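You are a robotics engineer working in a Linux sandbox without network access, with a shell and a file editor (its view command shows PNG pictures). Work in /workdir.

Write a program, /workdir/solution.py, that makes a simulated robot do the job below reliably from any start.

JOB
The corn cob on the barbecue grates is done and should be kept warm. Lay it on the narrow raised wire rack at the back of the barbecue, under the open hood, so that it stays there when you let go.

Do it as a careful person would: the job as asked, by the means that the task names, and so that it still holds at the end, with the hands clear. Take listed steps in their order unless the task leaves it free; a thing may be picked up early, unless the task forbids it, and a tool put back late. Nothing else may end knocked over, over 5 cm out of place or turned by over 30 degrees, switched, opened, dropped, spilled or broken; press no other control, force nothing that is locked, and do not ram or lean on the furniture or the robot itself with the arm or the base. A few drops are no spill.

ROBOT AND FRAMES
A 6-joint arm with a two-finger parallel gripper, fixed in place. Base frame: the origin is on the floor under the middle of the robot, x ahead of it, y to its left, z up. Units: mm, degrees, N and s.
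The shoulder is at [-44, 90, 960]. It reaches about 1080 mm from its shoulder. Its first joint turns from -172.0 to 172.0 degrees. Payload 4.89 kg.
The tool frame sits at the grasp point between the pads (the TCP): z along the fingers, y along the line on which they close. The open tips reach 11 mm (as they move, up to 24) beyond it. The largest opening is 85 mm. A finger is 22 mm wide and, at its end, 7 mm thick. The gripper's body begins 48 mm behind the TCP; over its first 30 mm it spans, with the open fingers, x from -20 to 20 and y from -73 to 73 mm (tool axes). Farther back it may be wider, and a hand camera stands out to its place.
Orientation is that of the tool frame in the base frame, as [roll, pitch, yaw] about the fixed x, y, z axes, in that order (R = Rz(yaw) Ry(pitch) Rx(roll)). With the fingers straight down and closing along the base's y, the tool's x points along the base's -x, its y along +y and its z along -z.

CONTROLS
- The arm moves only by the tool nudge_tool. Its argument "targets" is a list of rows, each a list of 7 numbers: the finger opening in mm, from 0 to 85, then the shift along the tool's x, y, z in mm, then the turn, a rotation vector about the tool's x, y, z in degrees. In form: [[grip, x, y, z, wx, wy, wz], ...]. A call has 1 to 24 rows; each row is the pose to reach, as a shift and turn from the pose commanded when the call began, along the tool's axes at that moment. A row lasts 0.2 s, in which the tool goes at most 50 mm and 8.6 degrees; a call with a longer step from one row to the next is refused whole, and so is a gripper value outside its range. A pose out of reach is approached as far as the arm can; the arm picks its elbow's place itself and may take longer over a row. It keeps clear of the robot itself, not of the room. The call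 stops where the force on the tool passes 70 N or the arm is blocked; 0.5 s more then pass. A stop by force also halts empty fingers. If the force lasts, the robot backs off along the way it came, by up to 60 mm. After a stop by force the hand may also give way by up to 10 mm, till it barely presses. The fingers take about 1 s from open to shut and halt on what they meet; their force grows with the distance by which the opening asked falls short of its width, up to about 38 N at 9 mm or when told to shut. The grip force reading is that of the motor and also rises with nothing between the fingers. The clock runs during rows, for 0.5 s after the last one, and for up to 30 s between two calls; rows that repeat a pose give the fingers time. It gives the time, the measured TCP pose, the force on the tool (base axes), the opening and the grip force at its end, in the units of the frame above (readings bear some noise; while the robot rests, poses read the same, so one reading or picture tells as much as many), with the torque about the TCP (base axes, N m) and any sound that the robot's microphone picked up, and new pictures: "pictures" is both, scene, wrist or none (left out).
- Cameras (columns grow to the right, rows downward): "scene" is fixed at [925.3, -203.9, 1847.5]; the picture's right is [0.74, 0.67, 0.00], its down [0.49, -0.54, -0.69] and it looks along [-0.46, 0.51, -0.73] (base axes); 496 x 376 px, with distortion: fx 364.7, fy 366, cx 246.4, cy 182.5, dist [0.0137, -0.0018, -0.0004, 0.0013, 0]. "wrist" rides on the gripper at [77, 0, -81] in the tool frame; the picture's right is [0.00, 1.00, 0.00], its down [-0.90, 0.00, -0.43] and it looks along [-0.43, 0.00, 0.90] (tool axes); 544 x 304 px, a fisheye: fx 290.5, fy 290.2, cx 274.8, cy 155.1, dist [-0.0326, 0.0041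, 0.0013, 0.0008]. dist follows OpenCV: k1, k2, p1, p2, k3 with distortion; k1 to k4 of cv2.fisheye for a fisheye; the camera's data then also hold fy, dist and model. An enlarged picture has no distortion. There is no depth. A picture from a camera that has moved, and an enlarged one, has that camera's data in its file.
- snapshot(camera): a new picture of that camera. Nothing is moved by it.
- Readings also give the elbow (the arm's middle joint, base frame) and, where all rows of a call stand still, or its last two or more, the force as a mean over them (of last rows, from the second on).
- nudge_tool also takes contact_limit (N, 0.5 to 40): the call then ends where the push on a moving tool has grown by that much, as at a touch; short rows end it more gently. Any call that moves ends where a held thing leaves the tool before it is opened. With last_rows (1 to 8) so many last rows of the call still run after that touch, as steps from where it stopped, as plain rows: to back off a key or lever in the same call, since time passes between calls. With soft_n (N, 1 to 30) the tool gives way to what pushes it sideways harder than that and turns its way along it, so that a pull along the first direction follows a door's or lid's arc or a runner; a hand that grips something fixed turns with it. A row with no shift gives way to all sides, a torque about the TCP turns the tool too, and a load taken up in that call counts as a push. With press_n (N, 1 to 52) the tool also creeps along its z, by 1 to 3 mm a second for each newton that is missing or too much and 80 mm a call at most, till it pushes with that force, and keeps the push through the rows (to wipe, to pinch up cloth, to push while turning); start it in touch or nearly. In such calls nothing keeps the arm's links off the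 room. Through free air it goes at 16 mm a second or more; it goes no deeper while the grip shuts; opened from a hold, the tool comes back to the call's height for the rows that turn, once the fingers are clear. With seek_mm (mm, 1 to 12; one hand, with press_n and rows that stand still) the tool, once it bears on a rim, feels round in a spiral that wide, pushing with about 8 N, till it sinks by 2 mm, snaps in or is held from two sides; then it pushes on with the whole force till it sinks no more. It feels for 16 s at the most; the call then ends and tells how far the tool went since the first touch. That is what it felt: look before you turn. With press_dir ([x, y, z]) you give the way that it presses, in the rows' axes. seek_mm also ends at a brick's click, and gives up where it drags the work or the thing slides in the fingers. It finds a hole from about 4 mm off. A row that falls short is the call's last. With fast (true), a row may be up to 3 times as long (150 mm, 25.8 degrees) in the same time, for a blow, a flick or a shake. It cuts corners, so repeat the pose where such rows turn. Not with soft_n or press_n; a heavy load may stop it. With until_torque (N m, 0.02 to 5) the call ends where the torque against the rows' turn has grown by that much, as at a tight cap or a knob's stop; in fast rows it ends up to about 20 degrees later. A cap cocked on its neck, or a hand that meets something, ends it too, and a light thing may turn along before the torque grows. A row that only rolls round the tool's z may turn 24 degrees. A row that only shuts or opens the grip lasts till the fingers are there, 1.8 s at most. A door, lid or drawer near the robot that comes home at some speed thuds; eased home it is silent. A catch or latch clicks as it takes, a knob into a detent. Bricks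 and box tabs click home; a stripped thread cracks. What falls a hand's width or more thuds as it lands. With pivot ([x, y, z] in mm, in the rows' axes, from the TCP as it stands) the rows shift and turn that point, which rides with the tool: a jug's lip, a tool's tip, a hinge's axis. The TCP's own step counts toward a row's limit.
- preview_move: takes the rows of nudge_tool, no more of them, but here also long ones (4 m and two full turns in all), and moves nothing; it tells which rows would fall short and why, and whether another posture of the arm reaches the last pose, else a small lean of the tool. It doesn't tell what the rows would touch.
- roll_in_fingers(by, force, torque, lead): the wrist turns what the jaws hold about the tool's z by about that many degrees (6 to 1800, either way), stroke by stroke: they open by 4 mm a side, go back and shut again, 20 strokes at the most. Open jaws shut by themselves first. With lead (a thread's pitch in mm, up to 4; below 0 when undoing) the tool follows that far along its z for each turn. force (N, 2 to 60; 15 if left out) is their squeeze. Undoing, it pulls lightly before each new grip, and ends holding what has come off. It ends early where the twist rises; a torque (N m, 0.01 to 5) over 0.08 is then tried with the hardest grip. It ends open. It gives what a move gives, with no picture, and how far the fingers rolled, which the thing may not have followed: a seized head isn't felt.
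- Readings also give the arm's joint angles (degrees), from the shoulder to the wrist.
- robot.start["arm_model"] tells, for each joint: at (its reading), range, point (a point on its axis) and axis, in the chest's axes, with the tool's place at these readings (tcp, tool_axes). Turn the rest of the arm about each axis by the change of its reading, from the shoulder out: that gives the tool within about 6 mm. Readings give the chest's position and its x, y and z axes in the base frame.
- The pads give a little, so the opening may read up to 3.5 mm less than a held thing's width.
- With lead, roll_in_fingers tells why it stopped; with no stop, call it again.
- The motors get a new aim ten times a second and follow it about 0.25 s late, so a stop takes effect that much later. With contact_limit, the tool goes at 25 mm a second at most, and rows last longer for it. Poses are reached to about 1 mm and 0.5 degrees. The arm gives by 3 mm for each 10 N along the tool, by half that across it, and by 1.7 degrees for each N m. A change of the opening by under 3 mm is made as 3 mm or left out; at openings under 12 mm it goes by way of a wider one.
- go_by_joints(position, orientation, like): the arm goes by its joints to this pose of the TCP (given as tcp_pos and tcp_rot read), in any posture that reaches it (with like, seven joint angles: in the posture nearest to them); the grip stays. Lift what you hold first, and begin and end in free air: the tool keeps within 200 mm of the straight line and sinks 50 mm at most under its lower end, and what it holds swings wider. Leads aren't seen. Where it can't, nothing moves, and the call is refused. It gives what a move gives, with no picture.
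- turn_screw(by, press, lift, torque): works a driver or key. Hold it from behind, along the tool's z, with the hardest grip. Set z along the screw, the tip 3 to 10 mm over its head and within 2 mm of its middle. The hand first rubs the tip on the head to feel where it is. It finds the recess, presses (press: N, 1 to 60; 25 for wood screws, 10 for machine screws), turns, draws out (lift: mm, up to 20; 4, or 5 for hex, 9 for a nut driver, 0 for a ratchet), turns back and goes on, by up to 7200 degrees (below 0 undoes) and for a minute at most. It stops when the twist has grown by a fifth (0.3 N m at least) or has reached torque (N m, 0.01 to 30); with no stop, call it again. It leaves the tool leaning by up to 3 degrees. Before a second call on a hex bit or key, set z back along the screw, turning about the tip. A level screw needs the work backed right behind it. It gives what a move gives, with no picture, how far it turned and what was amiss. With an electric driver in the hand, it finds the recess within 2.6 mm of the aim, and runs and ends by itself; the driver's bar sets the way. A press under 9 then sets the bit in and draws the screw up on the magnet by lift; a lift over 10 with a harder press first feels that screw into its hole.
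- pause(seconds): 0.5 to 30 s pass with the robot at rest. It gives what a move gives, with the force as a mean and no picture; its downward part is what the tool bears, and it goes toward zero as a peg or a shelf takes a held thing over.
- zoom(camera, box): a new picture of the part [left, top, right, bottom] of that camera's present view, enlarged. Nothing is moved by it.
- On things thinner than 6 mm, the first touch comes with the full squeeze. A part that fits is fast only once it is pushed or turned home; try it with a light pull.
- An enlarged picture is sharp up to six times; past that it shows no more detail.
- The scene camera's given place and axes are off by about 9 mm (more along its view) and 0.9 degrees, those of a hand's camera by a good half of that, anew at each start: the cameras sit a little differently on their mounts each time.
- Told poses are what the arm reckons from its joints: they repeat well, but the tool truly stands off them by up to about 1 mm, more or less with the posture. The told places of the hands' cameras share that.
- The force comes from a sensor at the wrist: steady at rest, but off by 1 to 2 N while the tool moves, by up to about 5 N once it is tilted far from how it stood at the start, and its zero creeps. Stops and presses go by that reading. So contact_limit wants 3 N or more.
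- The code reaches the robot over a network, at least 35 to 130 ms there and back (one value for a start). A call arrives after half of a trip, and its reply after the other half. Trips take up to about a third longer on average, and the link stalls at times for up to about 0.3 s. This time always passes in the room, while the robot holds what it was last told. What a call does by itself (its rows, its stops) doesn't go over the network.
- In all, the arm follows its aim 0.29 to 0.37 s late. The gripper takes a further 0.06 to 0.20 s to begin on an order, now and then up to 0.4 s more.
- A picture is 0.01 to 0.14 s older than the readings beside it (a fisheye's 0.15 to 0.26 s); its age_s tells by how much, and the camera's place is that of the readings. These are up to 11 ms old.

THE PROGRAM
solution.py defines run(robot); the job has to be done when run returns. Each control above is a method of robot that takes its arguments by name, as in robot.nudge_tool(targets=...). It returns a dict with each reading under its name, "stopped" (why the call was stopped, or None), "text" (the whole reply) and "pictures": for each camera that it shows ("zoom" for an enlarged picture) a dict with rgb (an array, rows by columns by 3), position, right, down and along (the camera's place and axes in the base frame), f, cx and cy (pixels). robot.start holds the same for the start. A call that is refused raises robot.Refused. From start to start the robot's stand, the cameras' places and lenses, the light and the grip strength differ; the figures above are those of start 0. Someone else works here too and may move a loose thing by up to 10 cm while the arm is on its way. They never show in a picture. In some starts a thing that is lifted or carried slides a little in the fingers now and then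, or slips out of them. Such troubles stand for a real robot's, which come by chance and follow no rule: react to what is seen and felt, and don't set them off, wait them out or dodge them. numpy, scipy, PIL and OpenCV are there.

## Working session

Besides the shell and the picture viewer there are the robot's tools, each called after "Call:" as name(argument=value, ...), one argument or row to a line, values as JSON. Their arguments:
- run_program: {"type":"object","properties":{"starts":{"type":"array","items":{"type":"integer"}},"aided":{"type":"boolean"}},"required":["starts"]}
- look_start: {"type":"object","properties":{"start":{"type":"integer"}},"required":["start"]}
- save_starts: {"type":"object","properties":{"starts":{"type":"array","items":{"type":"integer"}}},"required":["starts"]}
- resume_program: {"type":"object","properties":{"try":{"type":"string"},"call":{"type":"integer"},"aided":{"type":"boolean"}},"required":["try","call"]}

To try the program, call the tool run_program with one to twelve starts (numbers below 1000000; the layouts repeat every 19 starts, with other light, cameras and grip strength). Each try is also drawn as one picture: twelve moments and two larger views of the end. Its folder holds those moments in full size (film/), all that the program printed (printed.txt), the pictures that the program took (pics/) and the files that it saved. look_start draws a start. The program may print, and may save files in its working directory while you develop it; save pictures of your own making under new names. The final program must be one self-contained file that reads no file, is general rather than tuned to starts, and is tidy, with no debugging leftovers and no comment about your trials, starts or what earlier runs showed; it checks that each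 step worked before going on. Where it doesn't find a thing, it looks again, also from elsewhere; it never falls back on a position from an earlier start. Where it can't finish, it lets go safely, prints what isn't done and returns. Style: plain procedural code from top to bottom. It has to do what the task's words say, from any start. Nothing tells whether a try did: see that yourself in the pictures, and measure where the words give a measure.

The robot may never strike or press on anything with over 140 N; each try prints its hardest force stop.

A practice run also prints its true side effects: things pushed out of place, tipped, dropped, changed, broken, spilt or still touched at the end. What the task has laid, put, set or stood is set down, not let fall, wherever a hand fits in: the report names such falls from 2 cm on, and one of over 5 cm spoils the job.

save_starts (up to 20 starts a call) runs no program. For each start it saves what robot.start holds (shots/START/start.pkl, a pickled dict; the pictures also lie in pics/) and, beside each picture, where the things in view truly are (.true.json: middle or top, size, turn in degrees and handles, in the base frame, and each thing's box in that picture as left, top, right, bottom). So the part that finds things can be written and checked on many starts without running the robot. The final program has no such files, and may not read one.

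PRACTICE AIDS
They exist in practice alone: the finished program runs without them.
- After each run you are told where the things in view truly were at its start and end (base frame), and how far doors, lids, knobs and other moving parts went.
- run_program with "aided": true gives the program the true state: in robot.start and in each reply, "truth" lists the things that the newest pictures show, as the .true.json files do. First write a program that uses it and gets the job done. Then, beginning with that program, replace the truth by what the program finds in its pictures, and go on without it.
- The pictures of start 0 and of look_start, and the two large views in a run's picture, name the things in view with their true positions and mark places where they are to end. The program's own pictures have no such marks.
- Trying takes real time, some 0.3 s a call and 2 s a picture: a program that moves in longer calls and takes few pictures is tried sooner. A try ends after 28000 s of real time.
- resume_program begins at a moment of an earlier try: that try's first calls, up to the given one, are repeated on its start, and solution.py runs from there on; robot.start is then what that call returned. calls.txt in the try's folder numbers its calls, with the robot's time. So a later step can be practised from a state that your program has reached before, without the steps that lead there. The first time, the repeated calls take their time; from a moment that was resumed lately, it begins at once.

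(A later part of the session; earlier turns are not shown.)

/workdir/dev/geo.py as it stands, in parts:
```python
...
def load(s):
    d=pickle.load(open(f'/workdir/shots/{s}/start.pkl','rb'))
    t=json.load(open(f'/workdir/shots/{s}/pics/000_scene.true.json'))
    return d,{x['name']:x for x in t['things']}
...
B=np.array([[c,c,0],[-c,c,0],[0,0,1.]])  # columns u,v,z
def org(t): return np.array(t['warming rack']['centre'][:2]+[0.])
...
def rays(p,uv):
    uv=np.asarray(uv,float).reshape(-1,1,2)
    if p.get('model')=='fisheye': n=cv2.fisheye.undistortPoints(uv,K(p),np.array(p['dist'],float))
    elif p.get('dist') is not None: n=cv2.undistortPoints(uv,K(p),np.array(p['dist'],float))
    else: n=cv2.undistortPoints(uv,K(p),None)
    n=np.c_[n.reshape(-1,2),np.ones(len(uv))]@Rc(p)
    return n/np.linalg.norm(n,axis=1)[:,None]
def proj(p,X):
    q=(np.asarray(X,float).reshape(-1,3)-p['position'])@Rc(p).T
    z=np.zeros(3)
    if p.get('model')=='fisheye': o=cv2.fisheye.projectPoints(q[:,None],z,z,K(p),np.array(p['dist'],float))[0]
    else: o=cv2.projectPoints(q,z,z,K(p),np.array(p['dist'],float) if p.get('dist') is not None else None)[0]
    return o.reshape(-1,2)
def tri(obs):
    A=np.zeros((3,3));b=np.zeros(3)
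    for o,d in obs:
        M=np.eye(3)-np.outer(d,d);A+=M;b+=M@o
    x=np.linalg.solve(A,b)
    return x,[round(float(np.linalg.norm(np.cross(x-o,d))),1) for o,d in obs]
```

View /workdir/pics/big.png

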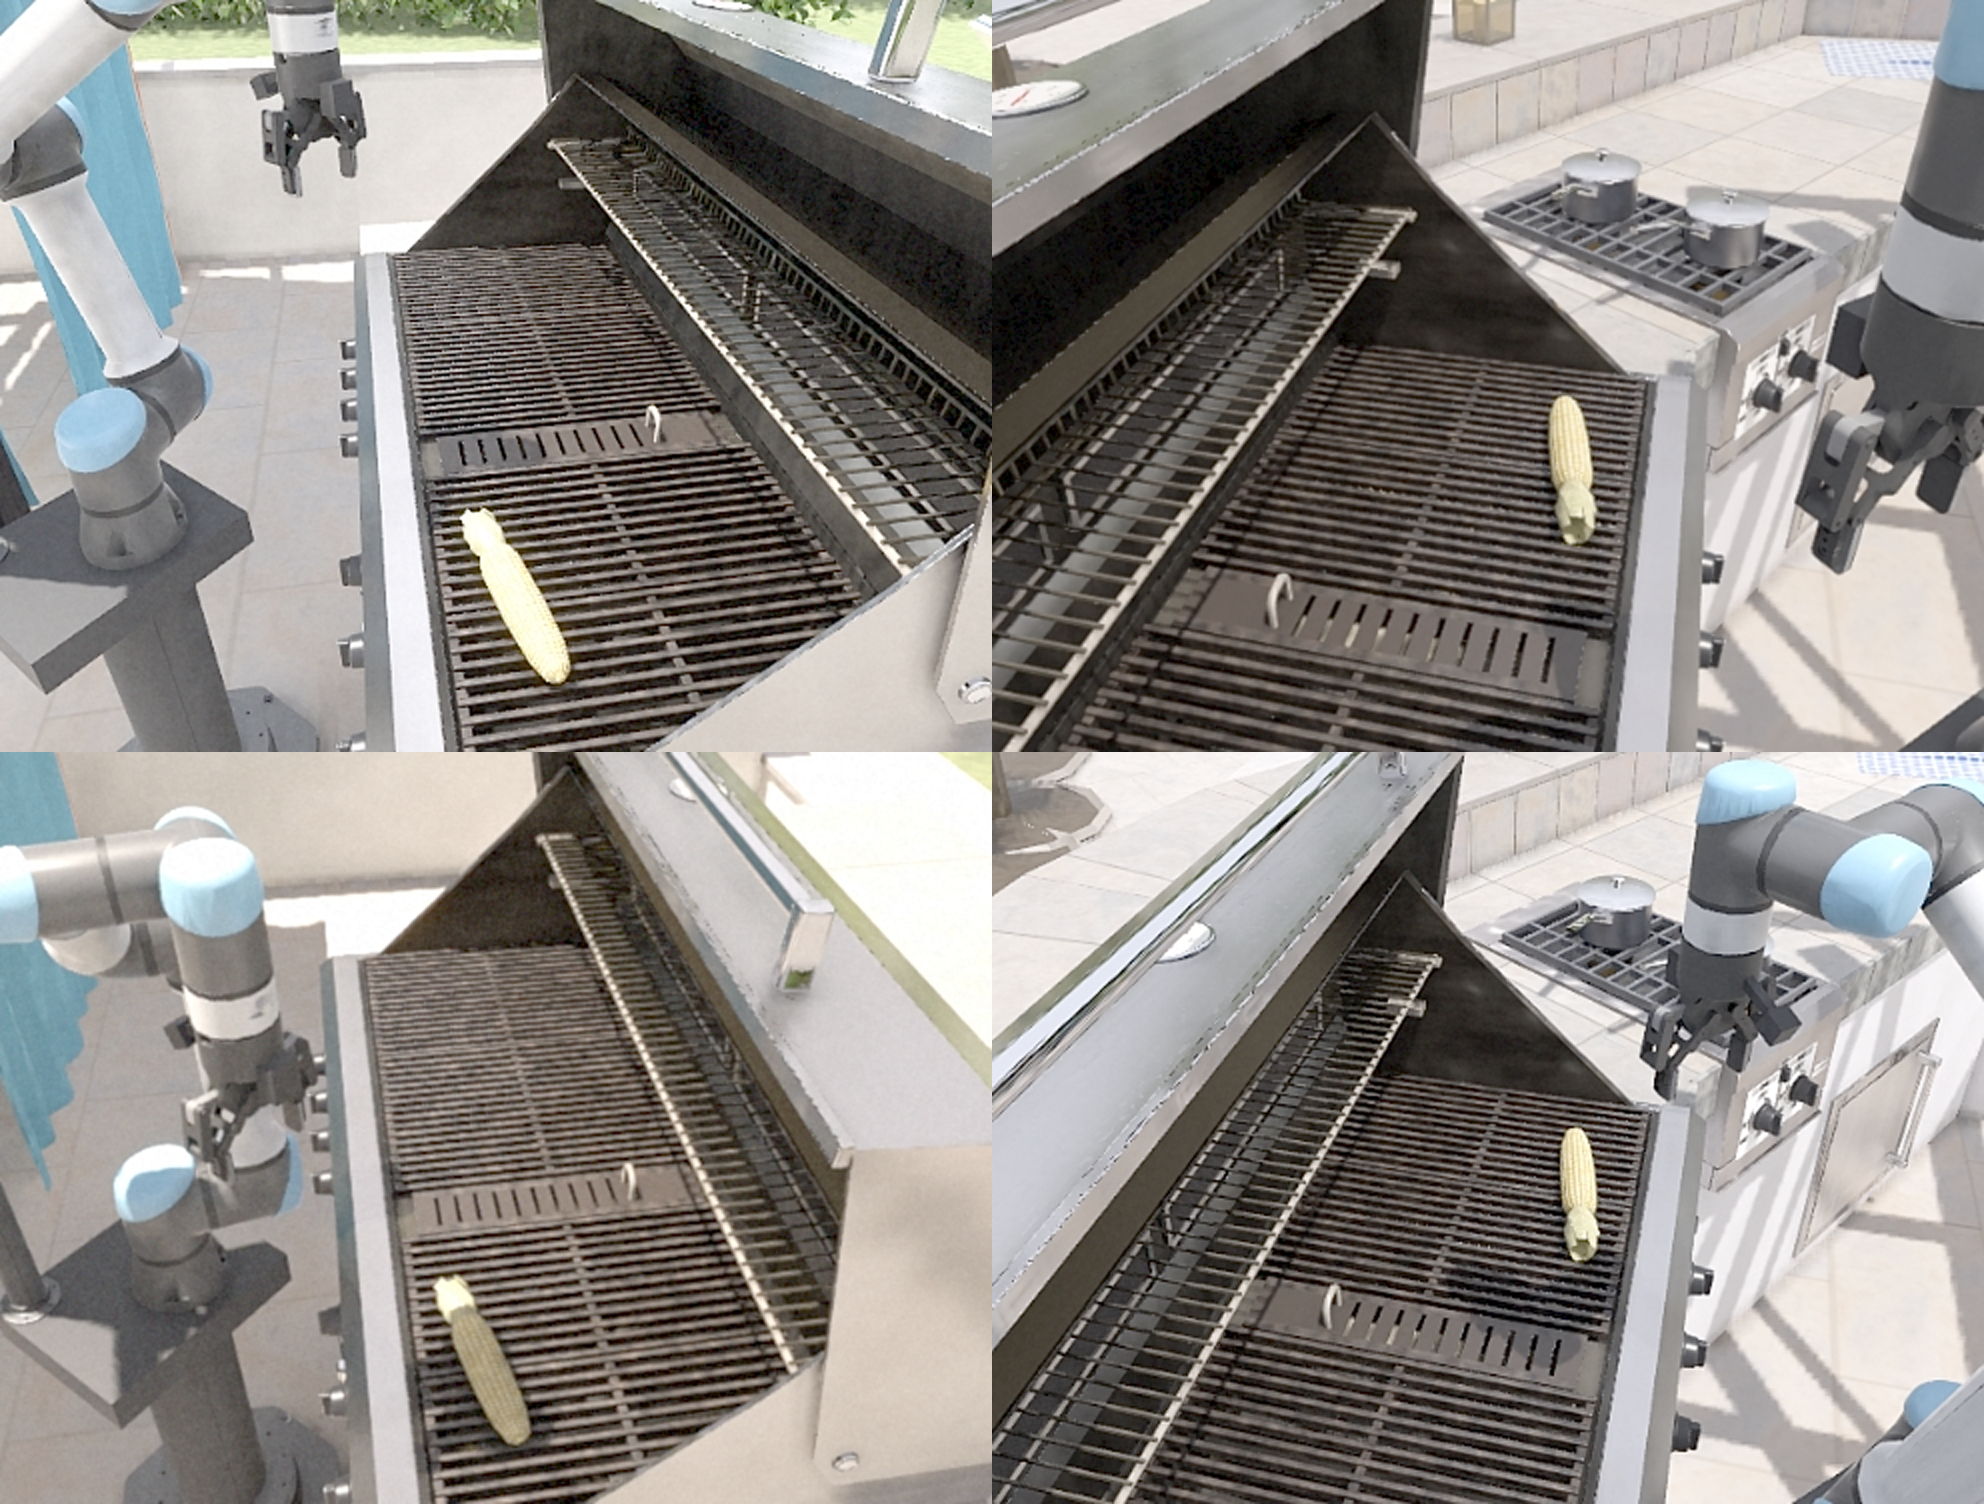

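```bash
cd /workdir; python3 -c "
import sys;sys.path.insert(0,'dev')
from geo import *
def T(name,l):
    obs=[]
    for s,u,v in l:
        d,t=load(s);p=d['pictures']['scene']
        obs.append(((p['position']-org(t))@B,rays(p,[u,v])[0]@B))
    x,r=tri(obs);print(name,x.round(),r)
T('hood right corner',[(10,420,205),(0,470,277),(16,474,270),(8,468,290),(11,480,213)])
T('rack left front',[(12,276,73),(10,270,44),(0,303,37),(4,178,31),(15,214,43)])
T('rack right front',[(14,210,107),(13,222,104),(3,186,99),(10,400,310)])
T('left peak',[(12,289,38),(10,286,9),(4,185,2),(15,224,15)])
T('right peak',[(14,191,57),(13,208,61),(3,160,47)])
"
```

```text
hood right corner [ 651. -144. 1494.] [11.4, 29.0, 23.6, 23.5, 64.3]
rack left front [-623.  -89. 1153.] [1.5, 29.5, 27.4, 5.3, 15.8]
rack right front [ 625.  -93. 1172.] [14.2, 11.8, 11.5, 10.9]
left peak [-543.  -79. 1300.] [20.9, 4.4, 19.2, 9.6]
right peak [ 7.670e+02 -1.000e+00  1.255e+03] [6.6, 1.6, 5.3]
```

```bash
cd /workdir; cat > solution.py <<'E'
import numpy as np, pickle
from scipy.spatial.transform import Rotation as Rot

def pose(r):
    return np.array(r['tcp_pos'],float), Rot.from_euler('xyz', r['tcp_rot'], degrees=True).as_matrix()

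def move(robot, r, p, R, grip, step=40, turn=7, **kw):
    while True:
        p0,R0=pose(r)
        d=R0.T@(p-p0); w=Rot.from_matrix(R0.T@R).as_rotvec(degrees=True)
        n=max(1,int(np.ceil(max(np.linalg.norm(d)/step,np.linalg.norm(w)/turn))))
        rows=[[grip,*(d*k/n),*(w*k/n)] for k in range(1,min(n,24)+1)]
        r=robot.nudge_tool(targets=[[float(x) for x in q] for q in rows],**kw)
        if n<=24 or r['stopped']: return r

def run(robot):
    r=robot.start
    print(r['truth'])
    t={x['name']:x for x in (r['truth']['things'] if isinstance(r['truth'],dict) else r['truth'])}
    c=np.sqrt(.5)
    U=np.array([c,-c,0]);V=np.array([c,c,0]);Z=np.array([0,0,1.])
    o=np.array(t['warming rack']['centre'][:2]+[0.])
    out=[]
    def R_(tilt):
        z=-Z*np.cos(np.radians(tilt))+V*np.sin(np.radians(tilt));x=-U
        return np.c_[x,np.cross(z,x),z]
    for (u,v,z,tl) in [(50,-420,1400,30),(50,-400,1450,80),(50,-350,1300,80),(50,-350,1200,80),(50,-300,1300,45),(50,-220,1300,45),(50,-140,1280,45),(50,-350,1330,20),(400,-362,1200,0),(400,-362,1080,0)]:
        r=move(robot,r,o+u*U+v*V+z*Z,R_(tl),85)
        print(u,v,z,tl,r['text'])
        s=robot.snapshot(camera='wrist')
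        out.append(s['pictures']['wrist'])
    print(s.keys(), s['text'])
    s=robot.zoom(camera='wrist',box=[150,50,400,250]); print({k:(v if k!='rgb' else v.shape) for k,v in s['pictures']['zoom'].items()})
    s=robot.zoom(camera='scene',box=[300,150,450,300]); print({k:(v if k!='rgb' else v.shape) for k,v in s['pictures']['zoom'].items()})
    pickle.dump((o,out),open('views.pkl','wb'))
E
```

```text
(no output)
```

Call:
run_program(
  starts=[0],
  aided=true,
)

```text
start 0: the program ran to its end; ended at 19 s after 22 calls; force stops 0; side effects: none; picture: runs/003_start0/film.png
truly, at the start (base frame, mm): corn cob middle [609.0, 125.0, 960.0], turned -33.0 degrees; warming rack middle [582.0, 664.0, 1185.0], turned -45.0 degrees
truly, at the end (base frame, mm): corn cob middle [609.0, 125.0, 960.0], turned -33.0 degrees; warming rack middle [582.0, 664.0, 1185.0], turned -45.0 degrees; grill grate middle [812.0, 155.0, 925.0], turned -45.0 degrees; grill grate middle [636.0, 331.0, 925.0], turned -45.0 degrees; right rear burner knob middle [503.0, -41.0, 762.0], turned to 0.0 degrees (shut 0.0, open 180.0); smoker lid middle [514.0, 453.0, 949.0], turned -45.0 degrees; fourth burner knob middle [399.0, 63.0, 762.0], turned to 0.0 degrees (shut 0.0, open 180.0); smoker box middle [514.0, 453.0, 903.0], turned -45.0 degrees; third burner knob middle [296.0, 166.0, 762.0], turned to 0.0 degrees (shut 0.0, open 180.0)
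truly, parts that move: grill hood turns from 0 (shut) to 95 (open) degrees: 95 at the start, 95 to 95 on the way, 95 at the end; right rear burner knob turns from 0 (shut) to 180 (open) degrees: 0 at the start, 0 to 0 on the way, 0 at the end; fourth burner knob turns from 0 (shut) to 180 (open) degrees: 0 at the start, 0 to 0 on the way, 0 at the end; third burner knob turns from 0 (shut) to 180 (open) degrees: 0 at the start, 0 to 0 on the way, 0 at the end
2.0, 82.4, 82.1]
elbow: [29.1, -13.0, 1384.1]
joints allow a turn about the tool's z of: [90.0, -250.0]
chest position: [0.0, 0.2, 960.0]
chest axes: [[1.0, 0.0, 0.0], [0.0, 1.0, -0.0001], [0.0, 0.0001, 1.0]]
50 -140 1280 45 time_s: 12.4
tcp_pos: [519.1, 529.8, 1279.9]
tcp_rot: [135.1, -0.3, 134.6]
ft_force: [-0.3, -0.1, -0.1]
moment: [0.02, -0.03, 0.08]
grip_width: 85.0
gripper_force: 0.0
joint angles: [35.8, 6.8, 0.0, 83.3, 134.6, 83.6, 84.0]
elbow: [96.0, 35.2, 1382.1]
joints allow a turn about the tool's z of: [90.0, -250.0]
chest position: [0.1, 0.2, 960.0]
chest axes: [[1.0, 0.0, -0.0001], [0.0, 1.0, -0.0001], [0.0001, 0.0001, 1.0]]
50 -350 1330 20 time_s: 14.5
tcp_pos: [369.5, 380.2, 1329.1]
tcp_rot: [159.6, 0.2, 135.0]
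ft_force: [-0.7, 0.1, 0.0]
moment: [-0.05, -0.1, 0.0]
grip_width: 85.0
gripper_force: 0.0
joint angles: [32.9, -10.2, 0.0, 78.7, 88.6, 86.0, 78.6]
elbow: [-7.2, -34.9, 1377.9]
joints allow a turn about the tool's z of: [90.0, -250.0]
chest position: [0.0, -0.0, 960.0]
chest axes: [[1.0, 0.0, 0.0], [0.0, 1.0, 0.0], [0.0, 0.0, 1.0]]
400 -362 1200 0 time_s: 17.3
tcp_pos: [609.1, 125.6, 1199.9]
tcp_rot: [-179.9, -0.1, 135.4]
ft_force: [-0.4, -0.2, -0.1]
moment: [0.01, -0.07, -0.01]
grip_width: 85.0
gripper_force: 0.1
joint angles: [-0.9, 8.2, 0.0, 72.7, 80.8, 90.0, 43.7]
elbow: [121.1, 6.1, 1380.9]
joints allow a turn about the tool's z of: [130.0, -220.0]
chest position: [0.1, 0.1, 960.0]
chest axes: [[1.0, -0.0001, 0.0], [0.0001, 1.0, 0.0], [0.0, 0.0, 1.0]]
400 -362 1080 0 time_s: 18.7
tcp_pos: [608.7, 125.3, 1080.8]
tcp_rot: [-179.8, 0.0, 134.9]
ft_force: [1.0, -0.2, 0.2]
moment: [0.04, 0.11, -0.02]
grip_width: 85.0
gripper_force: 0.0
joint angles: [-0.8, 8.1, 0.0, 90.4, 98.3, 90.2, 44.3]
elbow: [120.0, 6.0, 1381.2]
joints allow a turn about the tool's z of: [130.0, -220.0]
chest position: [0.0, 0.1, 960.0]
chest axes: [[1.0, 0.0, 0.0], [0.0, 1.0, 0.0], [0.0, 0.0, 1.0]]
dict_keys(['stopped', 'text', 'taken', 'truth', 'pictures']) taken
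{'position': array([ 554.8,  180.4, 1161.7]), 'right': array([ 0.7087,  0.7055, -0.0054]), 'down': array([ 0.6383, -0.6378,  0.431 ]), 'along': array([ 0.3006, -0.3089, -0.9024]), 'f': 556.8, 'cx': 271.3, 'cy': 283.9, 'age_s': 0.222, 'rgb': (544, 544, 3)}
{'position': array([ 925.3, -203.9, 1847.5]), 'right': array([0.741 , 0.6716, 0.    ]), 'down': array([ 0.487 , -0.5374, -0.6885]), 'along': array([-0.4623,  0.5101, -0.7253]), 'f': 917.0, 'cx': -73.6, 'cy': 81.1, 'age_s': 0.121, 'rgb': (375, 496, 3)}
```

```bash
cd /workdir; ls runs/003_start0 runs/003_start0/pics; head -c 1500 runs/003_start0/printed.txt; python3 -c "
import sys;sys.path.insert(0,'dev')
from geo import *
o,vs=pickle.load(open('runs/003_start0/views.pkl','rb'))
ims=[(255*(p['rgb']/255.)**.6).astype(np.uint8) for p in vs]
ims+= [ims[0]*0]*2
Image.fromarray(np.vstack([np.hstack(ims[i:i+3]) for i in range(0,12,3)])).save('pics/big.png')
"
```

```text
runs/003_start0:
calls.txt
film
film.png
pics
printed.txt
solution.py
views.pkl

runs/003_start0/pics:
000_scene.json
000_scene.png
000_wrist.json
000_wrist.png
002_wrist.json
002_wrist.png
004_wrist.json
004_wrist.png
007_wrist.json
007_wrist.png
009_wrist.json
009_wrist.png
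011_wrist.json
011_wrist.png
013_wrist.json
013_wrist.png
016_wrist.json
016_wrist.png
018_wrist.json
018_wrist.png
020_wrist.json
020_wrist.png
023_wrist.json
023_wrist.png
024_zoom.json
024_zoom.png
025_zoom.json
025_zoom.png
[{'name': 'corn cob', 'centre': [609.0, 125.0, 960.0], 'size': [250.0, 51.0, 51.0], 'yaw': -33.0, 'tilt': 0, 'foot_top_z': [934.0, 985.0]}, {'name': 'warming rack', 'centre': [582.0, 664.0, 1185.0], 'size': [1293.0, 173.0, 36.0], 'yaw': -45.0, 'tilt': 0, 'foot_top_z': [1167.0, 1203.0]}]
50 -420 1400 30 time_s: 2.3
tcp_pos: [320.3, 331.5, 1400.0]
tcp_rot: [150.0, 0.0, 135.0]
ft_force: [-0.8, -0.2, -0.1]
moment: [0.01, -0.08, 0.02]
grip_width: 85.0
gripper_force: 0.0
joint angles: [28.3, -20.9, 0.0, 79.5, 87.5, 81.8, 75.4]
elbow: [-77.0, -66.2, 1356.9]
joints allow a turn about the tool's z of: [100.0, -250.0]
chest position: [0.0, 0.1, 960.0]
chest axes: [[1.0, 0.0, 0.0], [0.0, 1.0, 0.0], [0.0, 0.0, 1.0]]
50 -400 1450 80 time_s: 4.7
tcp_pos: [334.3, 346.0, 1450.1]
tcp_rot: [100.0, 0.1, 135.0]
ft_force: [-1.0, -0.3, 0.4]
moment: [-0.09, 0.04, 0.15]
grip_width: 85.0
gripper_force: 0.1
joint angles: [18.9, -35.1, 0.0, 112.4, 156.2, 64.3, 85.1]
elbow: [-173.1, -72.1, 1308.1]
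joints allow a turn about the tool's z of: [90.0, -260.0]
chest position: [0.0, 0.1, 960.0]
chest axes: [[1.0, 0.0, 0.0], [0.0, 1.0, 0.0], [0.0, 0.0, 1.0]]
50 -350 1300 80 time_s: 6.3
tcp_pos: [369.0, 381.4, 1299.6]
tcp_rot: [99.9, 0.1, 135.0]
ft_force: [0.1, 0.3, 1.1]
moment: [-0.18, 0.14, 0.19]
grip_width: 85.0
gripper_force: 0.1
joint angles: [24.9, -25.0, 0.0, 130.2, 184.6, 70.2, 86.4]
elbow: [-106.0, -68.7, 1345.2]
joints allow a turn about the tool's z of: [80.0, -260.0]
chest position: [0.0, 0.1, 960.0]
```

View /workdir/pics/big.png

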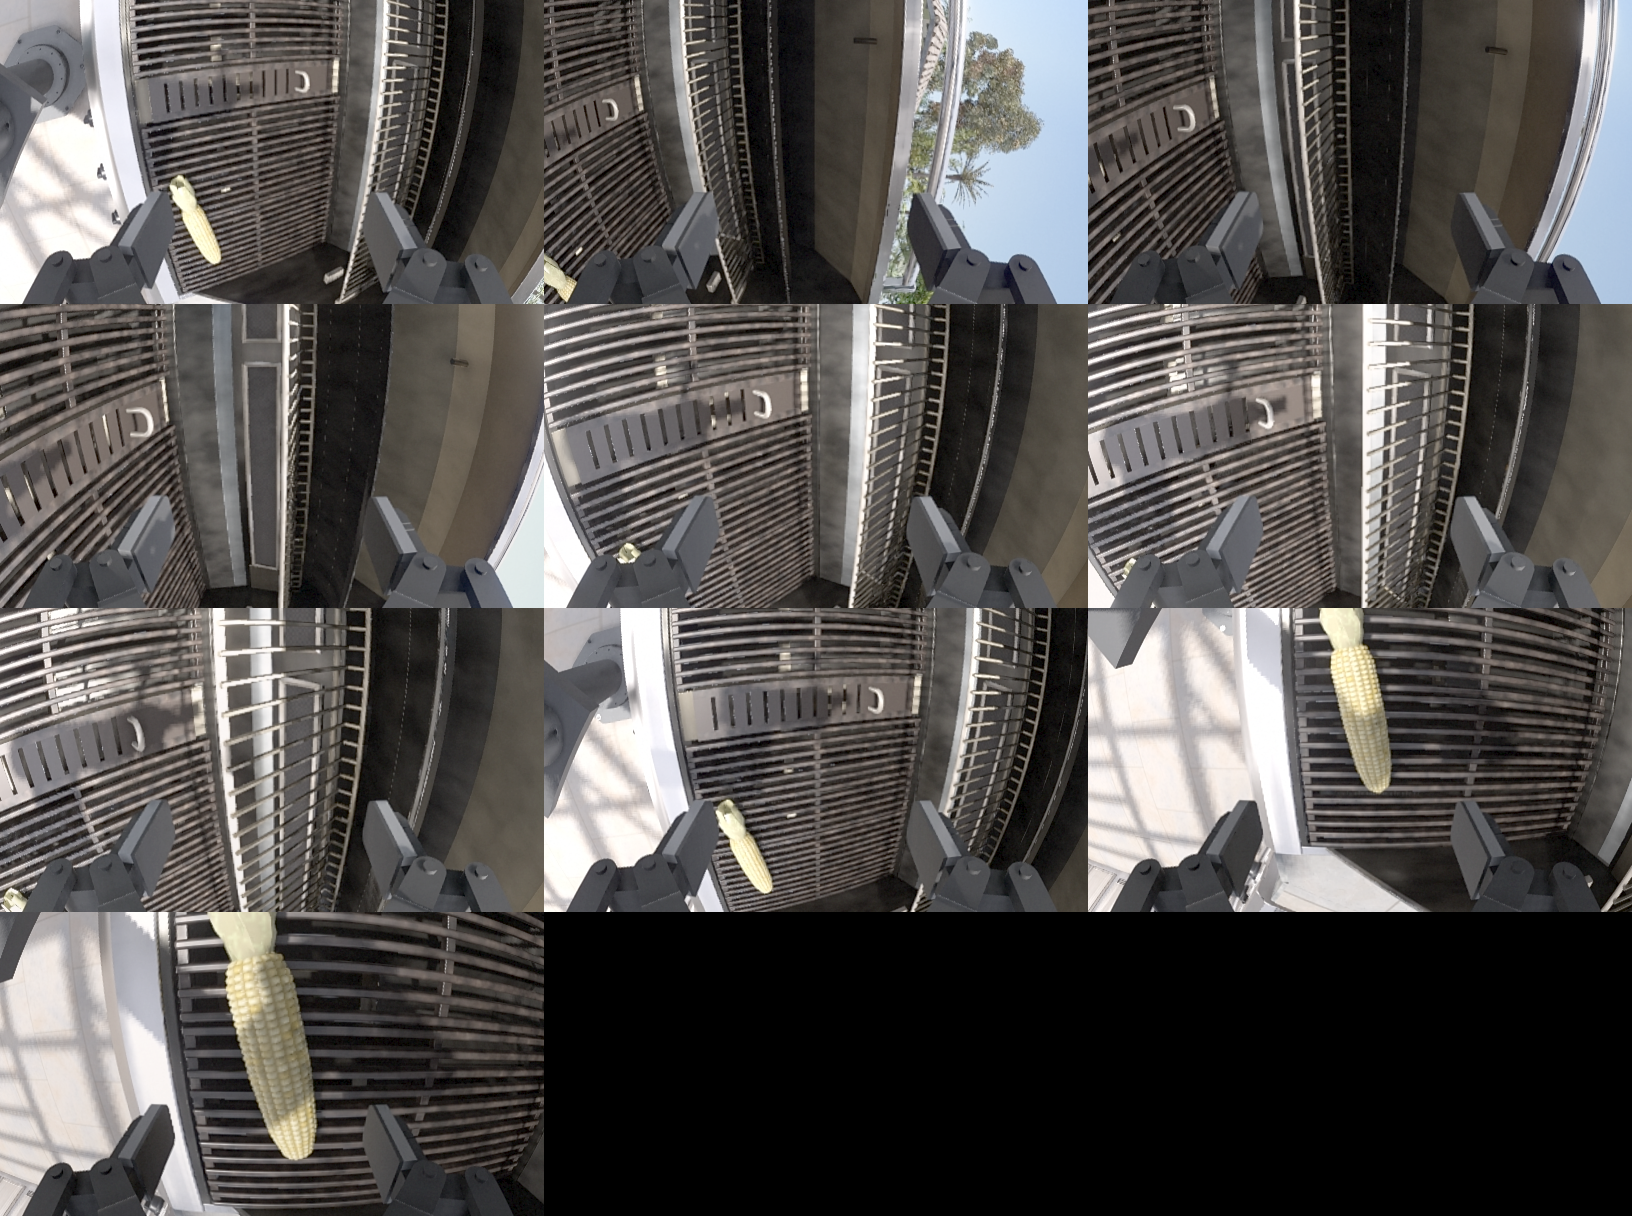

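```bash
cd /workdir; cat > dev/cyl.py <<'E'
import sys;sys.path.insert(0,'dev')
from geo import *
o,vs=pickle.load(open('runs/003_start0/views.pkl','rb'))
U,V,Z=B.T
th=np.radians(np.arange(0,140,.1));ph=np.radians(np.arange(-5,25,.15))
rows=[]
for p in vs[:8]:
    T,P=np.meshgrid(th,ph)
    d=np.cos(P)[...,None]*(np.sin(T)[...,None]*V-np.cos(T)[...,None]*Z)+np.sin(P)[...,None]*U
    uv=proj(p,p['position']+d.reshape(-1,3)).reshape(*T.shape,2).astype(np.float32)
    uv[d@p['along']<.2]=-10
    im=cv2.remap((255*(p['rgb']/255.)**.6).astype(np.uint8),uv[...,0],uv[...,1],cv2.INTER_CUBIC)
    for a in range(0,140,5):
        cv2.line(im,(a*10,0),(a*10,8),(255,0,0),1);cv2.putText(im,str(a),(a*10,20),0,.4,(255,255,0))
    rows.append(im);print(((p['position']-o)@B).round(1))
Image.fromarray(np.vstack(rows)).save('pics/big.png')
E
python3 dev/cyl.py
```

```text
[ -26.9 -460.6 1470.4]
[ -27.4 -480.  1464. ]
[ -27.9 -430.5 1313.5]
[ -26.8 -430.  1214.3]
[ -26.5 -357.2 1358.1]
[ -27.2 -277.5 1356.8]
[ -26.7 -196.4 1337.5]
[ -27.  -379.2 1405.2]
```

View /workdir/pics/big.png

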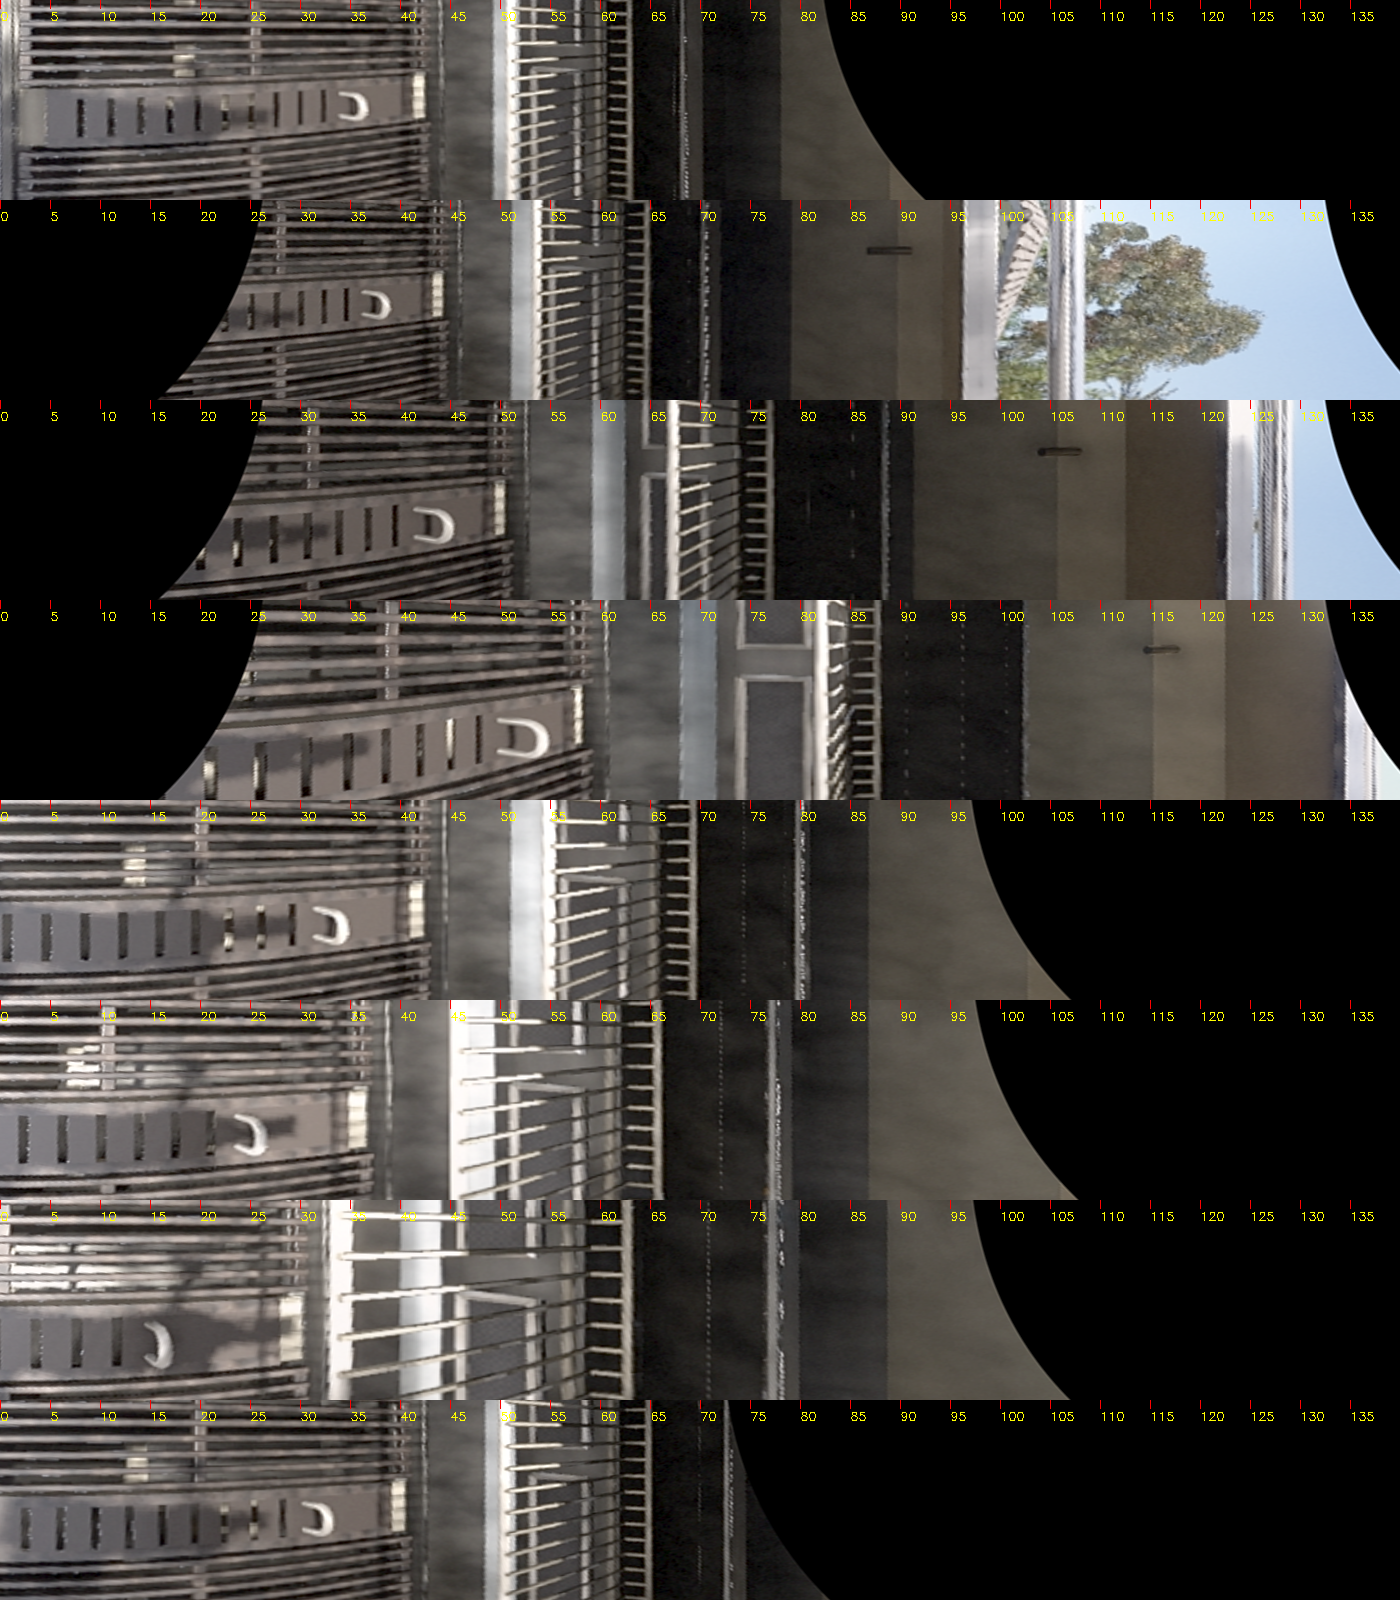

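```bash
cd /workdir; python3 -c "
import numpy as np
C=np.array([[-460.6,1470.4],[-480,1464],[-430.5,1313.5],[-430,1214.3],[-357.2,1358.1],[-277.5,1356.8],[-196.4,1337.5],[-379.2,1405.2]])
def T(n,a):
    A=[];b=[]
    for i,t in a.items():
        t=np.radians(t);nn=np.array([np.cos(t),np.sin(t)]);A.append(nn);b.append(nn@C[i])
    x=np.linalg.lstsq(np.array(A),np.array(b),rcond=None)[0];print(n,x.round(),(np.array(A)@x-b).round(1))
T('front bar',{0:51,1:53.7,2:67.2,3:82,4:54.9,5:45.6,6:34,7:50.6})
T('rear top',{0:63,1:64.8,2:77.1,3:87.9,4:69.3,5:65.9,6:62.8,7:64.9})
T('rear bottom',{0:60.7,1:62.6,2:74,3:85,4:66.3,5:62.3,6:58.5,7:62})
T('hood lip low',{1:96.2,2:122.8,3:134.4})
T('hood lip top',{1:99.7,2:125.3,3:136.5})
T('handle low',{1:105,2:126,3:137})
T('handle top',{1:108.3,2:129.2,3:139.5})
T('back cover edge',{0:68.3,1:70.6,2:88.5,3:102.6,4:80,5:77.3,6:77.3,7:73})
T('strip lo',{0:49.3,1:51.2,2:59.2,3:68,4:51,6:40})
T('strip hi',{1:53.2,2:62.3,3:71.5,4:54.2,5:49.4,6:44.1})
T('grate mid',{0:25.6,1:28,2:31.3,3:39,4:20,5:10.7,7:20})
T('grate back',{0:44,1:46,2:52.5,3:60.6,4:44.5,5:38.7,6:32,7:42.5})
"
```

```text
front bar [ -82. 1166.] [ 1.6 -4.7 -1.1  0.4  0.9  0.3 -1.1  3.7]
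rear top [  79. 1196.] [ 0.2 -4.7 -1.   0.1  2.3 -1.5 -0.2  4.7]
rear bottom [  77. 1169.] [ 0.3 -5.5  1.1 -0.8  1.4 -1.4 -0.8  5.7]
hood lip low [-138. 1501.] [ 0.2 -0.7  0.5]
hood lip top [-137. 1522.] [-0.3  0.8 -0.6]
handle low [ -98. 1564.] [-2.5  6.9 -4.7]
handle top [-108. 1585.] [-2.2  6.3 -4.3]
back cover edge [ -35. 1302.] [ 1.2 -4.7 -0.8 -0.2  1.   0.2  1.2  2.2]
strip lo [  79. 1009.] [ 2.  -4.4 -0.7  0.4  3.1 -0.3]
strip hi [  91. 1039.] [ 1.6 -0.7 -1.   3.2 -1.7 -1.6]
grate mid [-201.  932.] [ 1.6 -3.3 -2.   0.4  1.2 -3.6  5.7]
grate back [ 49. 945.] [ 1.8 -5.6 -0.2  0.7  0.4 -2.4  0.4  5. ]
```

```bash
cd /workdir; cat > dev/head.py <<'E'
import numpy as np, pickle, cv2
from scipy.spatial.transform import Rotation as Rot

def pose(r):
    return np.array(r['tcp_pos'],float), Rot.from_euler('xyz', r['tcp_rot'], degrees=True).as_matrix()

def move(robot, r, p, R, grip, step=40, turn=7, **kw):
    while True:
        p0,R0=pose(r)
        d=R0.T@(p-p0); w=Rot.from_matrix(R0.T@R).as_rotvec(degrees=True)
        n=max(1,int(np.ceil(max(np.linalg.norm(d)/step,np.linalg.norm(w)/turn))))
        rows=[[grip,*(d*k/n),*(w*k/n)] for k in range(1,min(n,24)+1)]
        r=robot.nudge_tool(targets=[[float(x) for x in q] for q in rows],**kw)
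        if n<=24 or r['stopped']: return r
c=np.sqrt(.5)
U=np.array([c,-c,0]);V=np.array([c,c,0]);Z=np.array([0,0,1.])
def px(p,X):
    q=np.array([p['right'],p['down'],p['along']])@(X-p['position'])
    return q[:2]/q[2]*p['f']+[p['cx'],p['cy']]
def zoomat(robot,X,h=70):
    a=px(robot.start['pictures']['scene'],X)
    a=np.clip(a,[h,h*.76],[496-h,376-h*.76])
    return robot.zoom(camera='scene',box=[int(a[0]-h),int(a[1]-h*.76),int(a[0]+h),int(a[1]+h*.76)])['pictures']['zoom']
def show(tag,r):
    print(tag,r['time_s'],r['tcp_pos'],r['tcp_rot'],'F',r['ft_force'],'M',r['moment'],'w',r['grip_width'],r['gripper_force'],r['stopped'],r['joint angles'])
E
cat dev/head.py - > solution.py <<'E'
def run(robot):
    r=robot.start
    t={x['name']:x for x in r['truth']}
    o=np.array(t['warming rack']['centre'][:2]+[0.])
    sc=r['pictures']['scene']
    out=[]
    P=o+250*U-380*V+1200*Z
    look=P+100*Z-sc['position'];look/=np.linalg.norm(look)
    side=np.cross(look,Z);side/=np.linalg.norm(side)
    h=np.cross(Z,side)
    for x,g in ((h,85),(h,50),(-side,50)):
        z=-Z
        r=move(robot,r,P,np.c_[x,np.cross(z,x),z],g)
        r=robot.pause(seconds=1)
        show('a',r)
        out.append((zoomat(robot,P+100*Z,90),pose(r)))
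    x=-U;z=-Z
    r=move(robot,r,P,np.c_[x,np.cross(z,x),z],85)
    out.append((zoomat(robot,np.array(t['corn cob']['centre']),60),pose(r)))
    out.append((zoomat(robot,o+600*U+1230*Z,80),pose(r)))
    out.append((zoomat(robot,o-600*U+1230*Z,60),pose(r)))
    pickle.dump((o,out),open('views.pkl','wb'))
E
```

```text
(no output)
```

Call:
run_program(
  starts=[14],
  aided=true,
)

```text
start 14: the program ran to its end; ended at 17 s after 13 calls; force stops 0; side effects: none; picture: runs/004_start14/film.png
truly, at the start (base frame, mm): corn cob middle [609.0, 195.0, 960.0], turned -33.0 degrees; warming rack middle [582.0, 735.0, 1185.0], turned -45.0 degrees
truly, at the end (base frame, mm): corn cob middle [609.0, 195.0, 960.0], turned -33.0 degrees; warming rack middle [582.0, 735.0, 1185.0], turned -45.0 degrees; grill grate middle [636.0, 402.0, 925.0], turned -45.0 degrees; smoker lid middle [514.0, 523.0, 949.0], turned -45.0 degrees; smoker box middle [514.0, 523.0, 903.0], turned -45.0 degrees; grill grate middle [812.0, 226.0, 925.0], turned -45.0 degrees
a 6.6 [490.6, 289.5, 1199.9] [179.9, 0.2, -39.4] F [0.7, 0.5, 0.5] M [-0.08, 0.1, 0.0] w 85.2 0.0 None [18.9, 1.9, 0.0, 79.7, 81.4, 89.9, -121.7]
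a 10.0 [489.8, 288.6, 1199.9] [180.0, -0.3, -39.4] F [1.3, 1.3, 0.5] M [-0.2, 0.19, 0.0] w 50.5 0.2 None [19.0, 1.6, 0.0, 80.0, 81.8, 90.3, -121.6]
a 14.3 [489.1, 292.2, 1200.0] [179.9, -0.3, 14.5] F [1.5, 0.4, 0.2] M [-0.05, 0.2, -0.01] w 50.5 0.1 None [19.3, 1.6, 0.0, 80.1, 82.0, 90.1, -175.2]
```

```bash
cd /workdir; python3 -c "
import sys;sys.path.insert(0,'dev')
from geo import *
o,vs=pickle.load(open('runs/004_start14/views.pkl','rb'))
ims=[]
for k,(p,(P,R)) in enumerate(vs):
    im=cv2.resize((255*(p['rgb']/255.)**.5).astype(np.uint8),(496,376))
    if k<3:
        # rectify on the tool plane facing the camera
        a=R[:,1] if k<2 else R[:,0]
        A,S=np.meshgrid(np.arange(-124,124,.4),np.arange(330,-46,-.4))
        X=P+A[...,None]*a-S[...,None]*R[:,2]
        uv=proj(p,X.reshape(-1,3)).reshape(*A.shape,2).astype(np.float32)
        im=cv2.remap((255*(p['rgb']/255.)**.5).astype(np.uint8),uv[...,0],uv[...,1],cv2.INTER_CUBIC)
        for q in range(-120,121,20): cv2.line(im,(int((q+124)/.4),0),(int((q+124)/.4),940),(255,0,0) if q==0 else (0,160,0),1)
        for q in range(-40,321,20): cv2.line(im,(0,int((330-q)/.4)),(620,int((330-q)/.4)),(255,0,0) if q==0 else (0,160,0),1)
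    else: im=cv2.resize(im,(620,470),interpolation=cv2.INTER_CUBIC)
    ims.append(im)
Image.fromarray(np.vstack([np.hstack(ims[i:i+3]) for i in range(0,6,3)])).save('pics/big.png')
"
```

```text
(no output)
```

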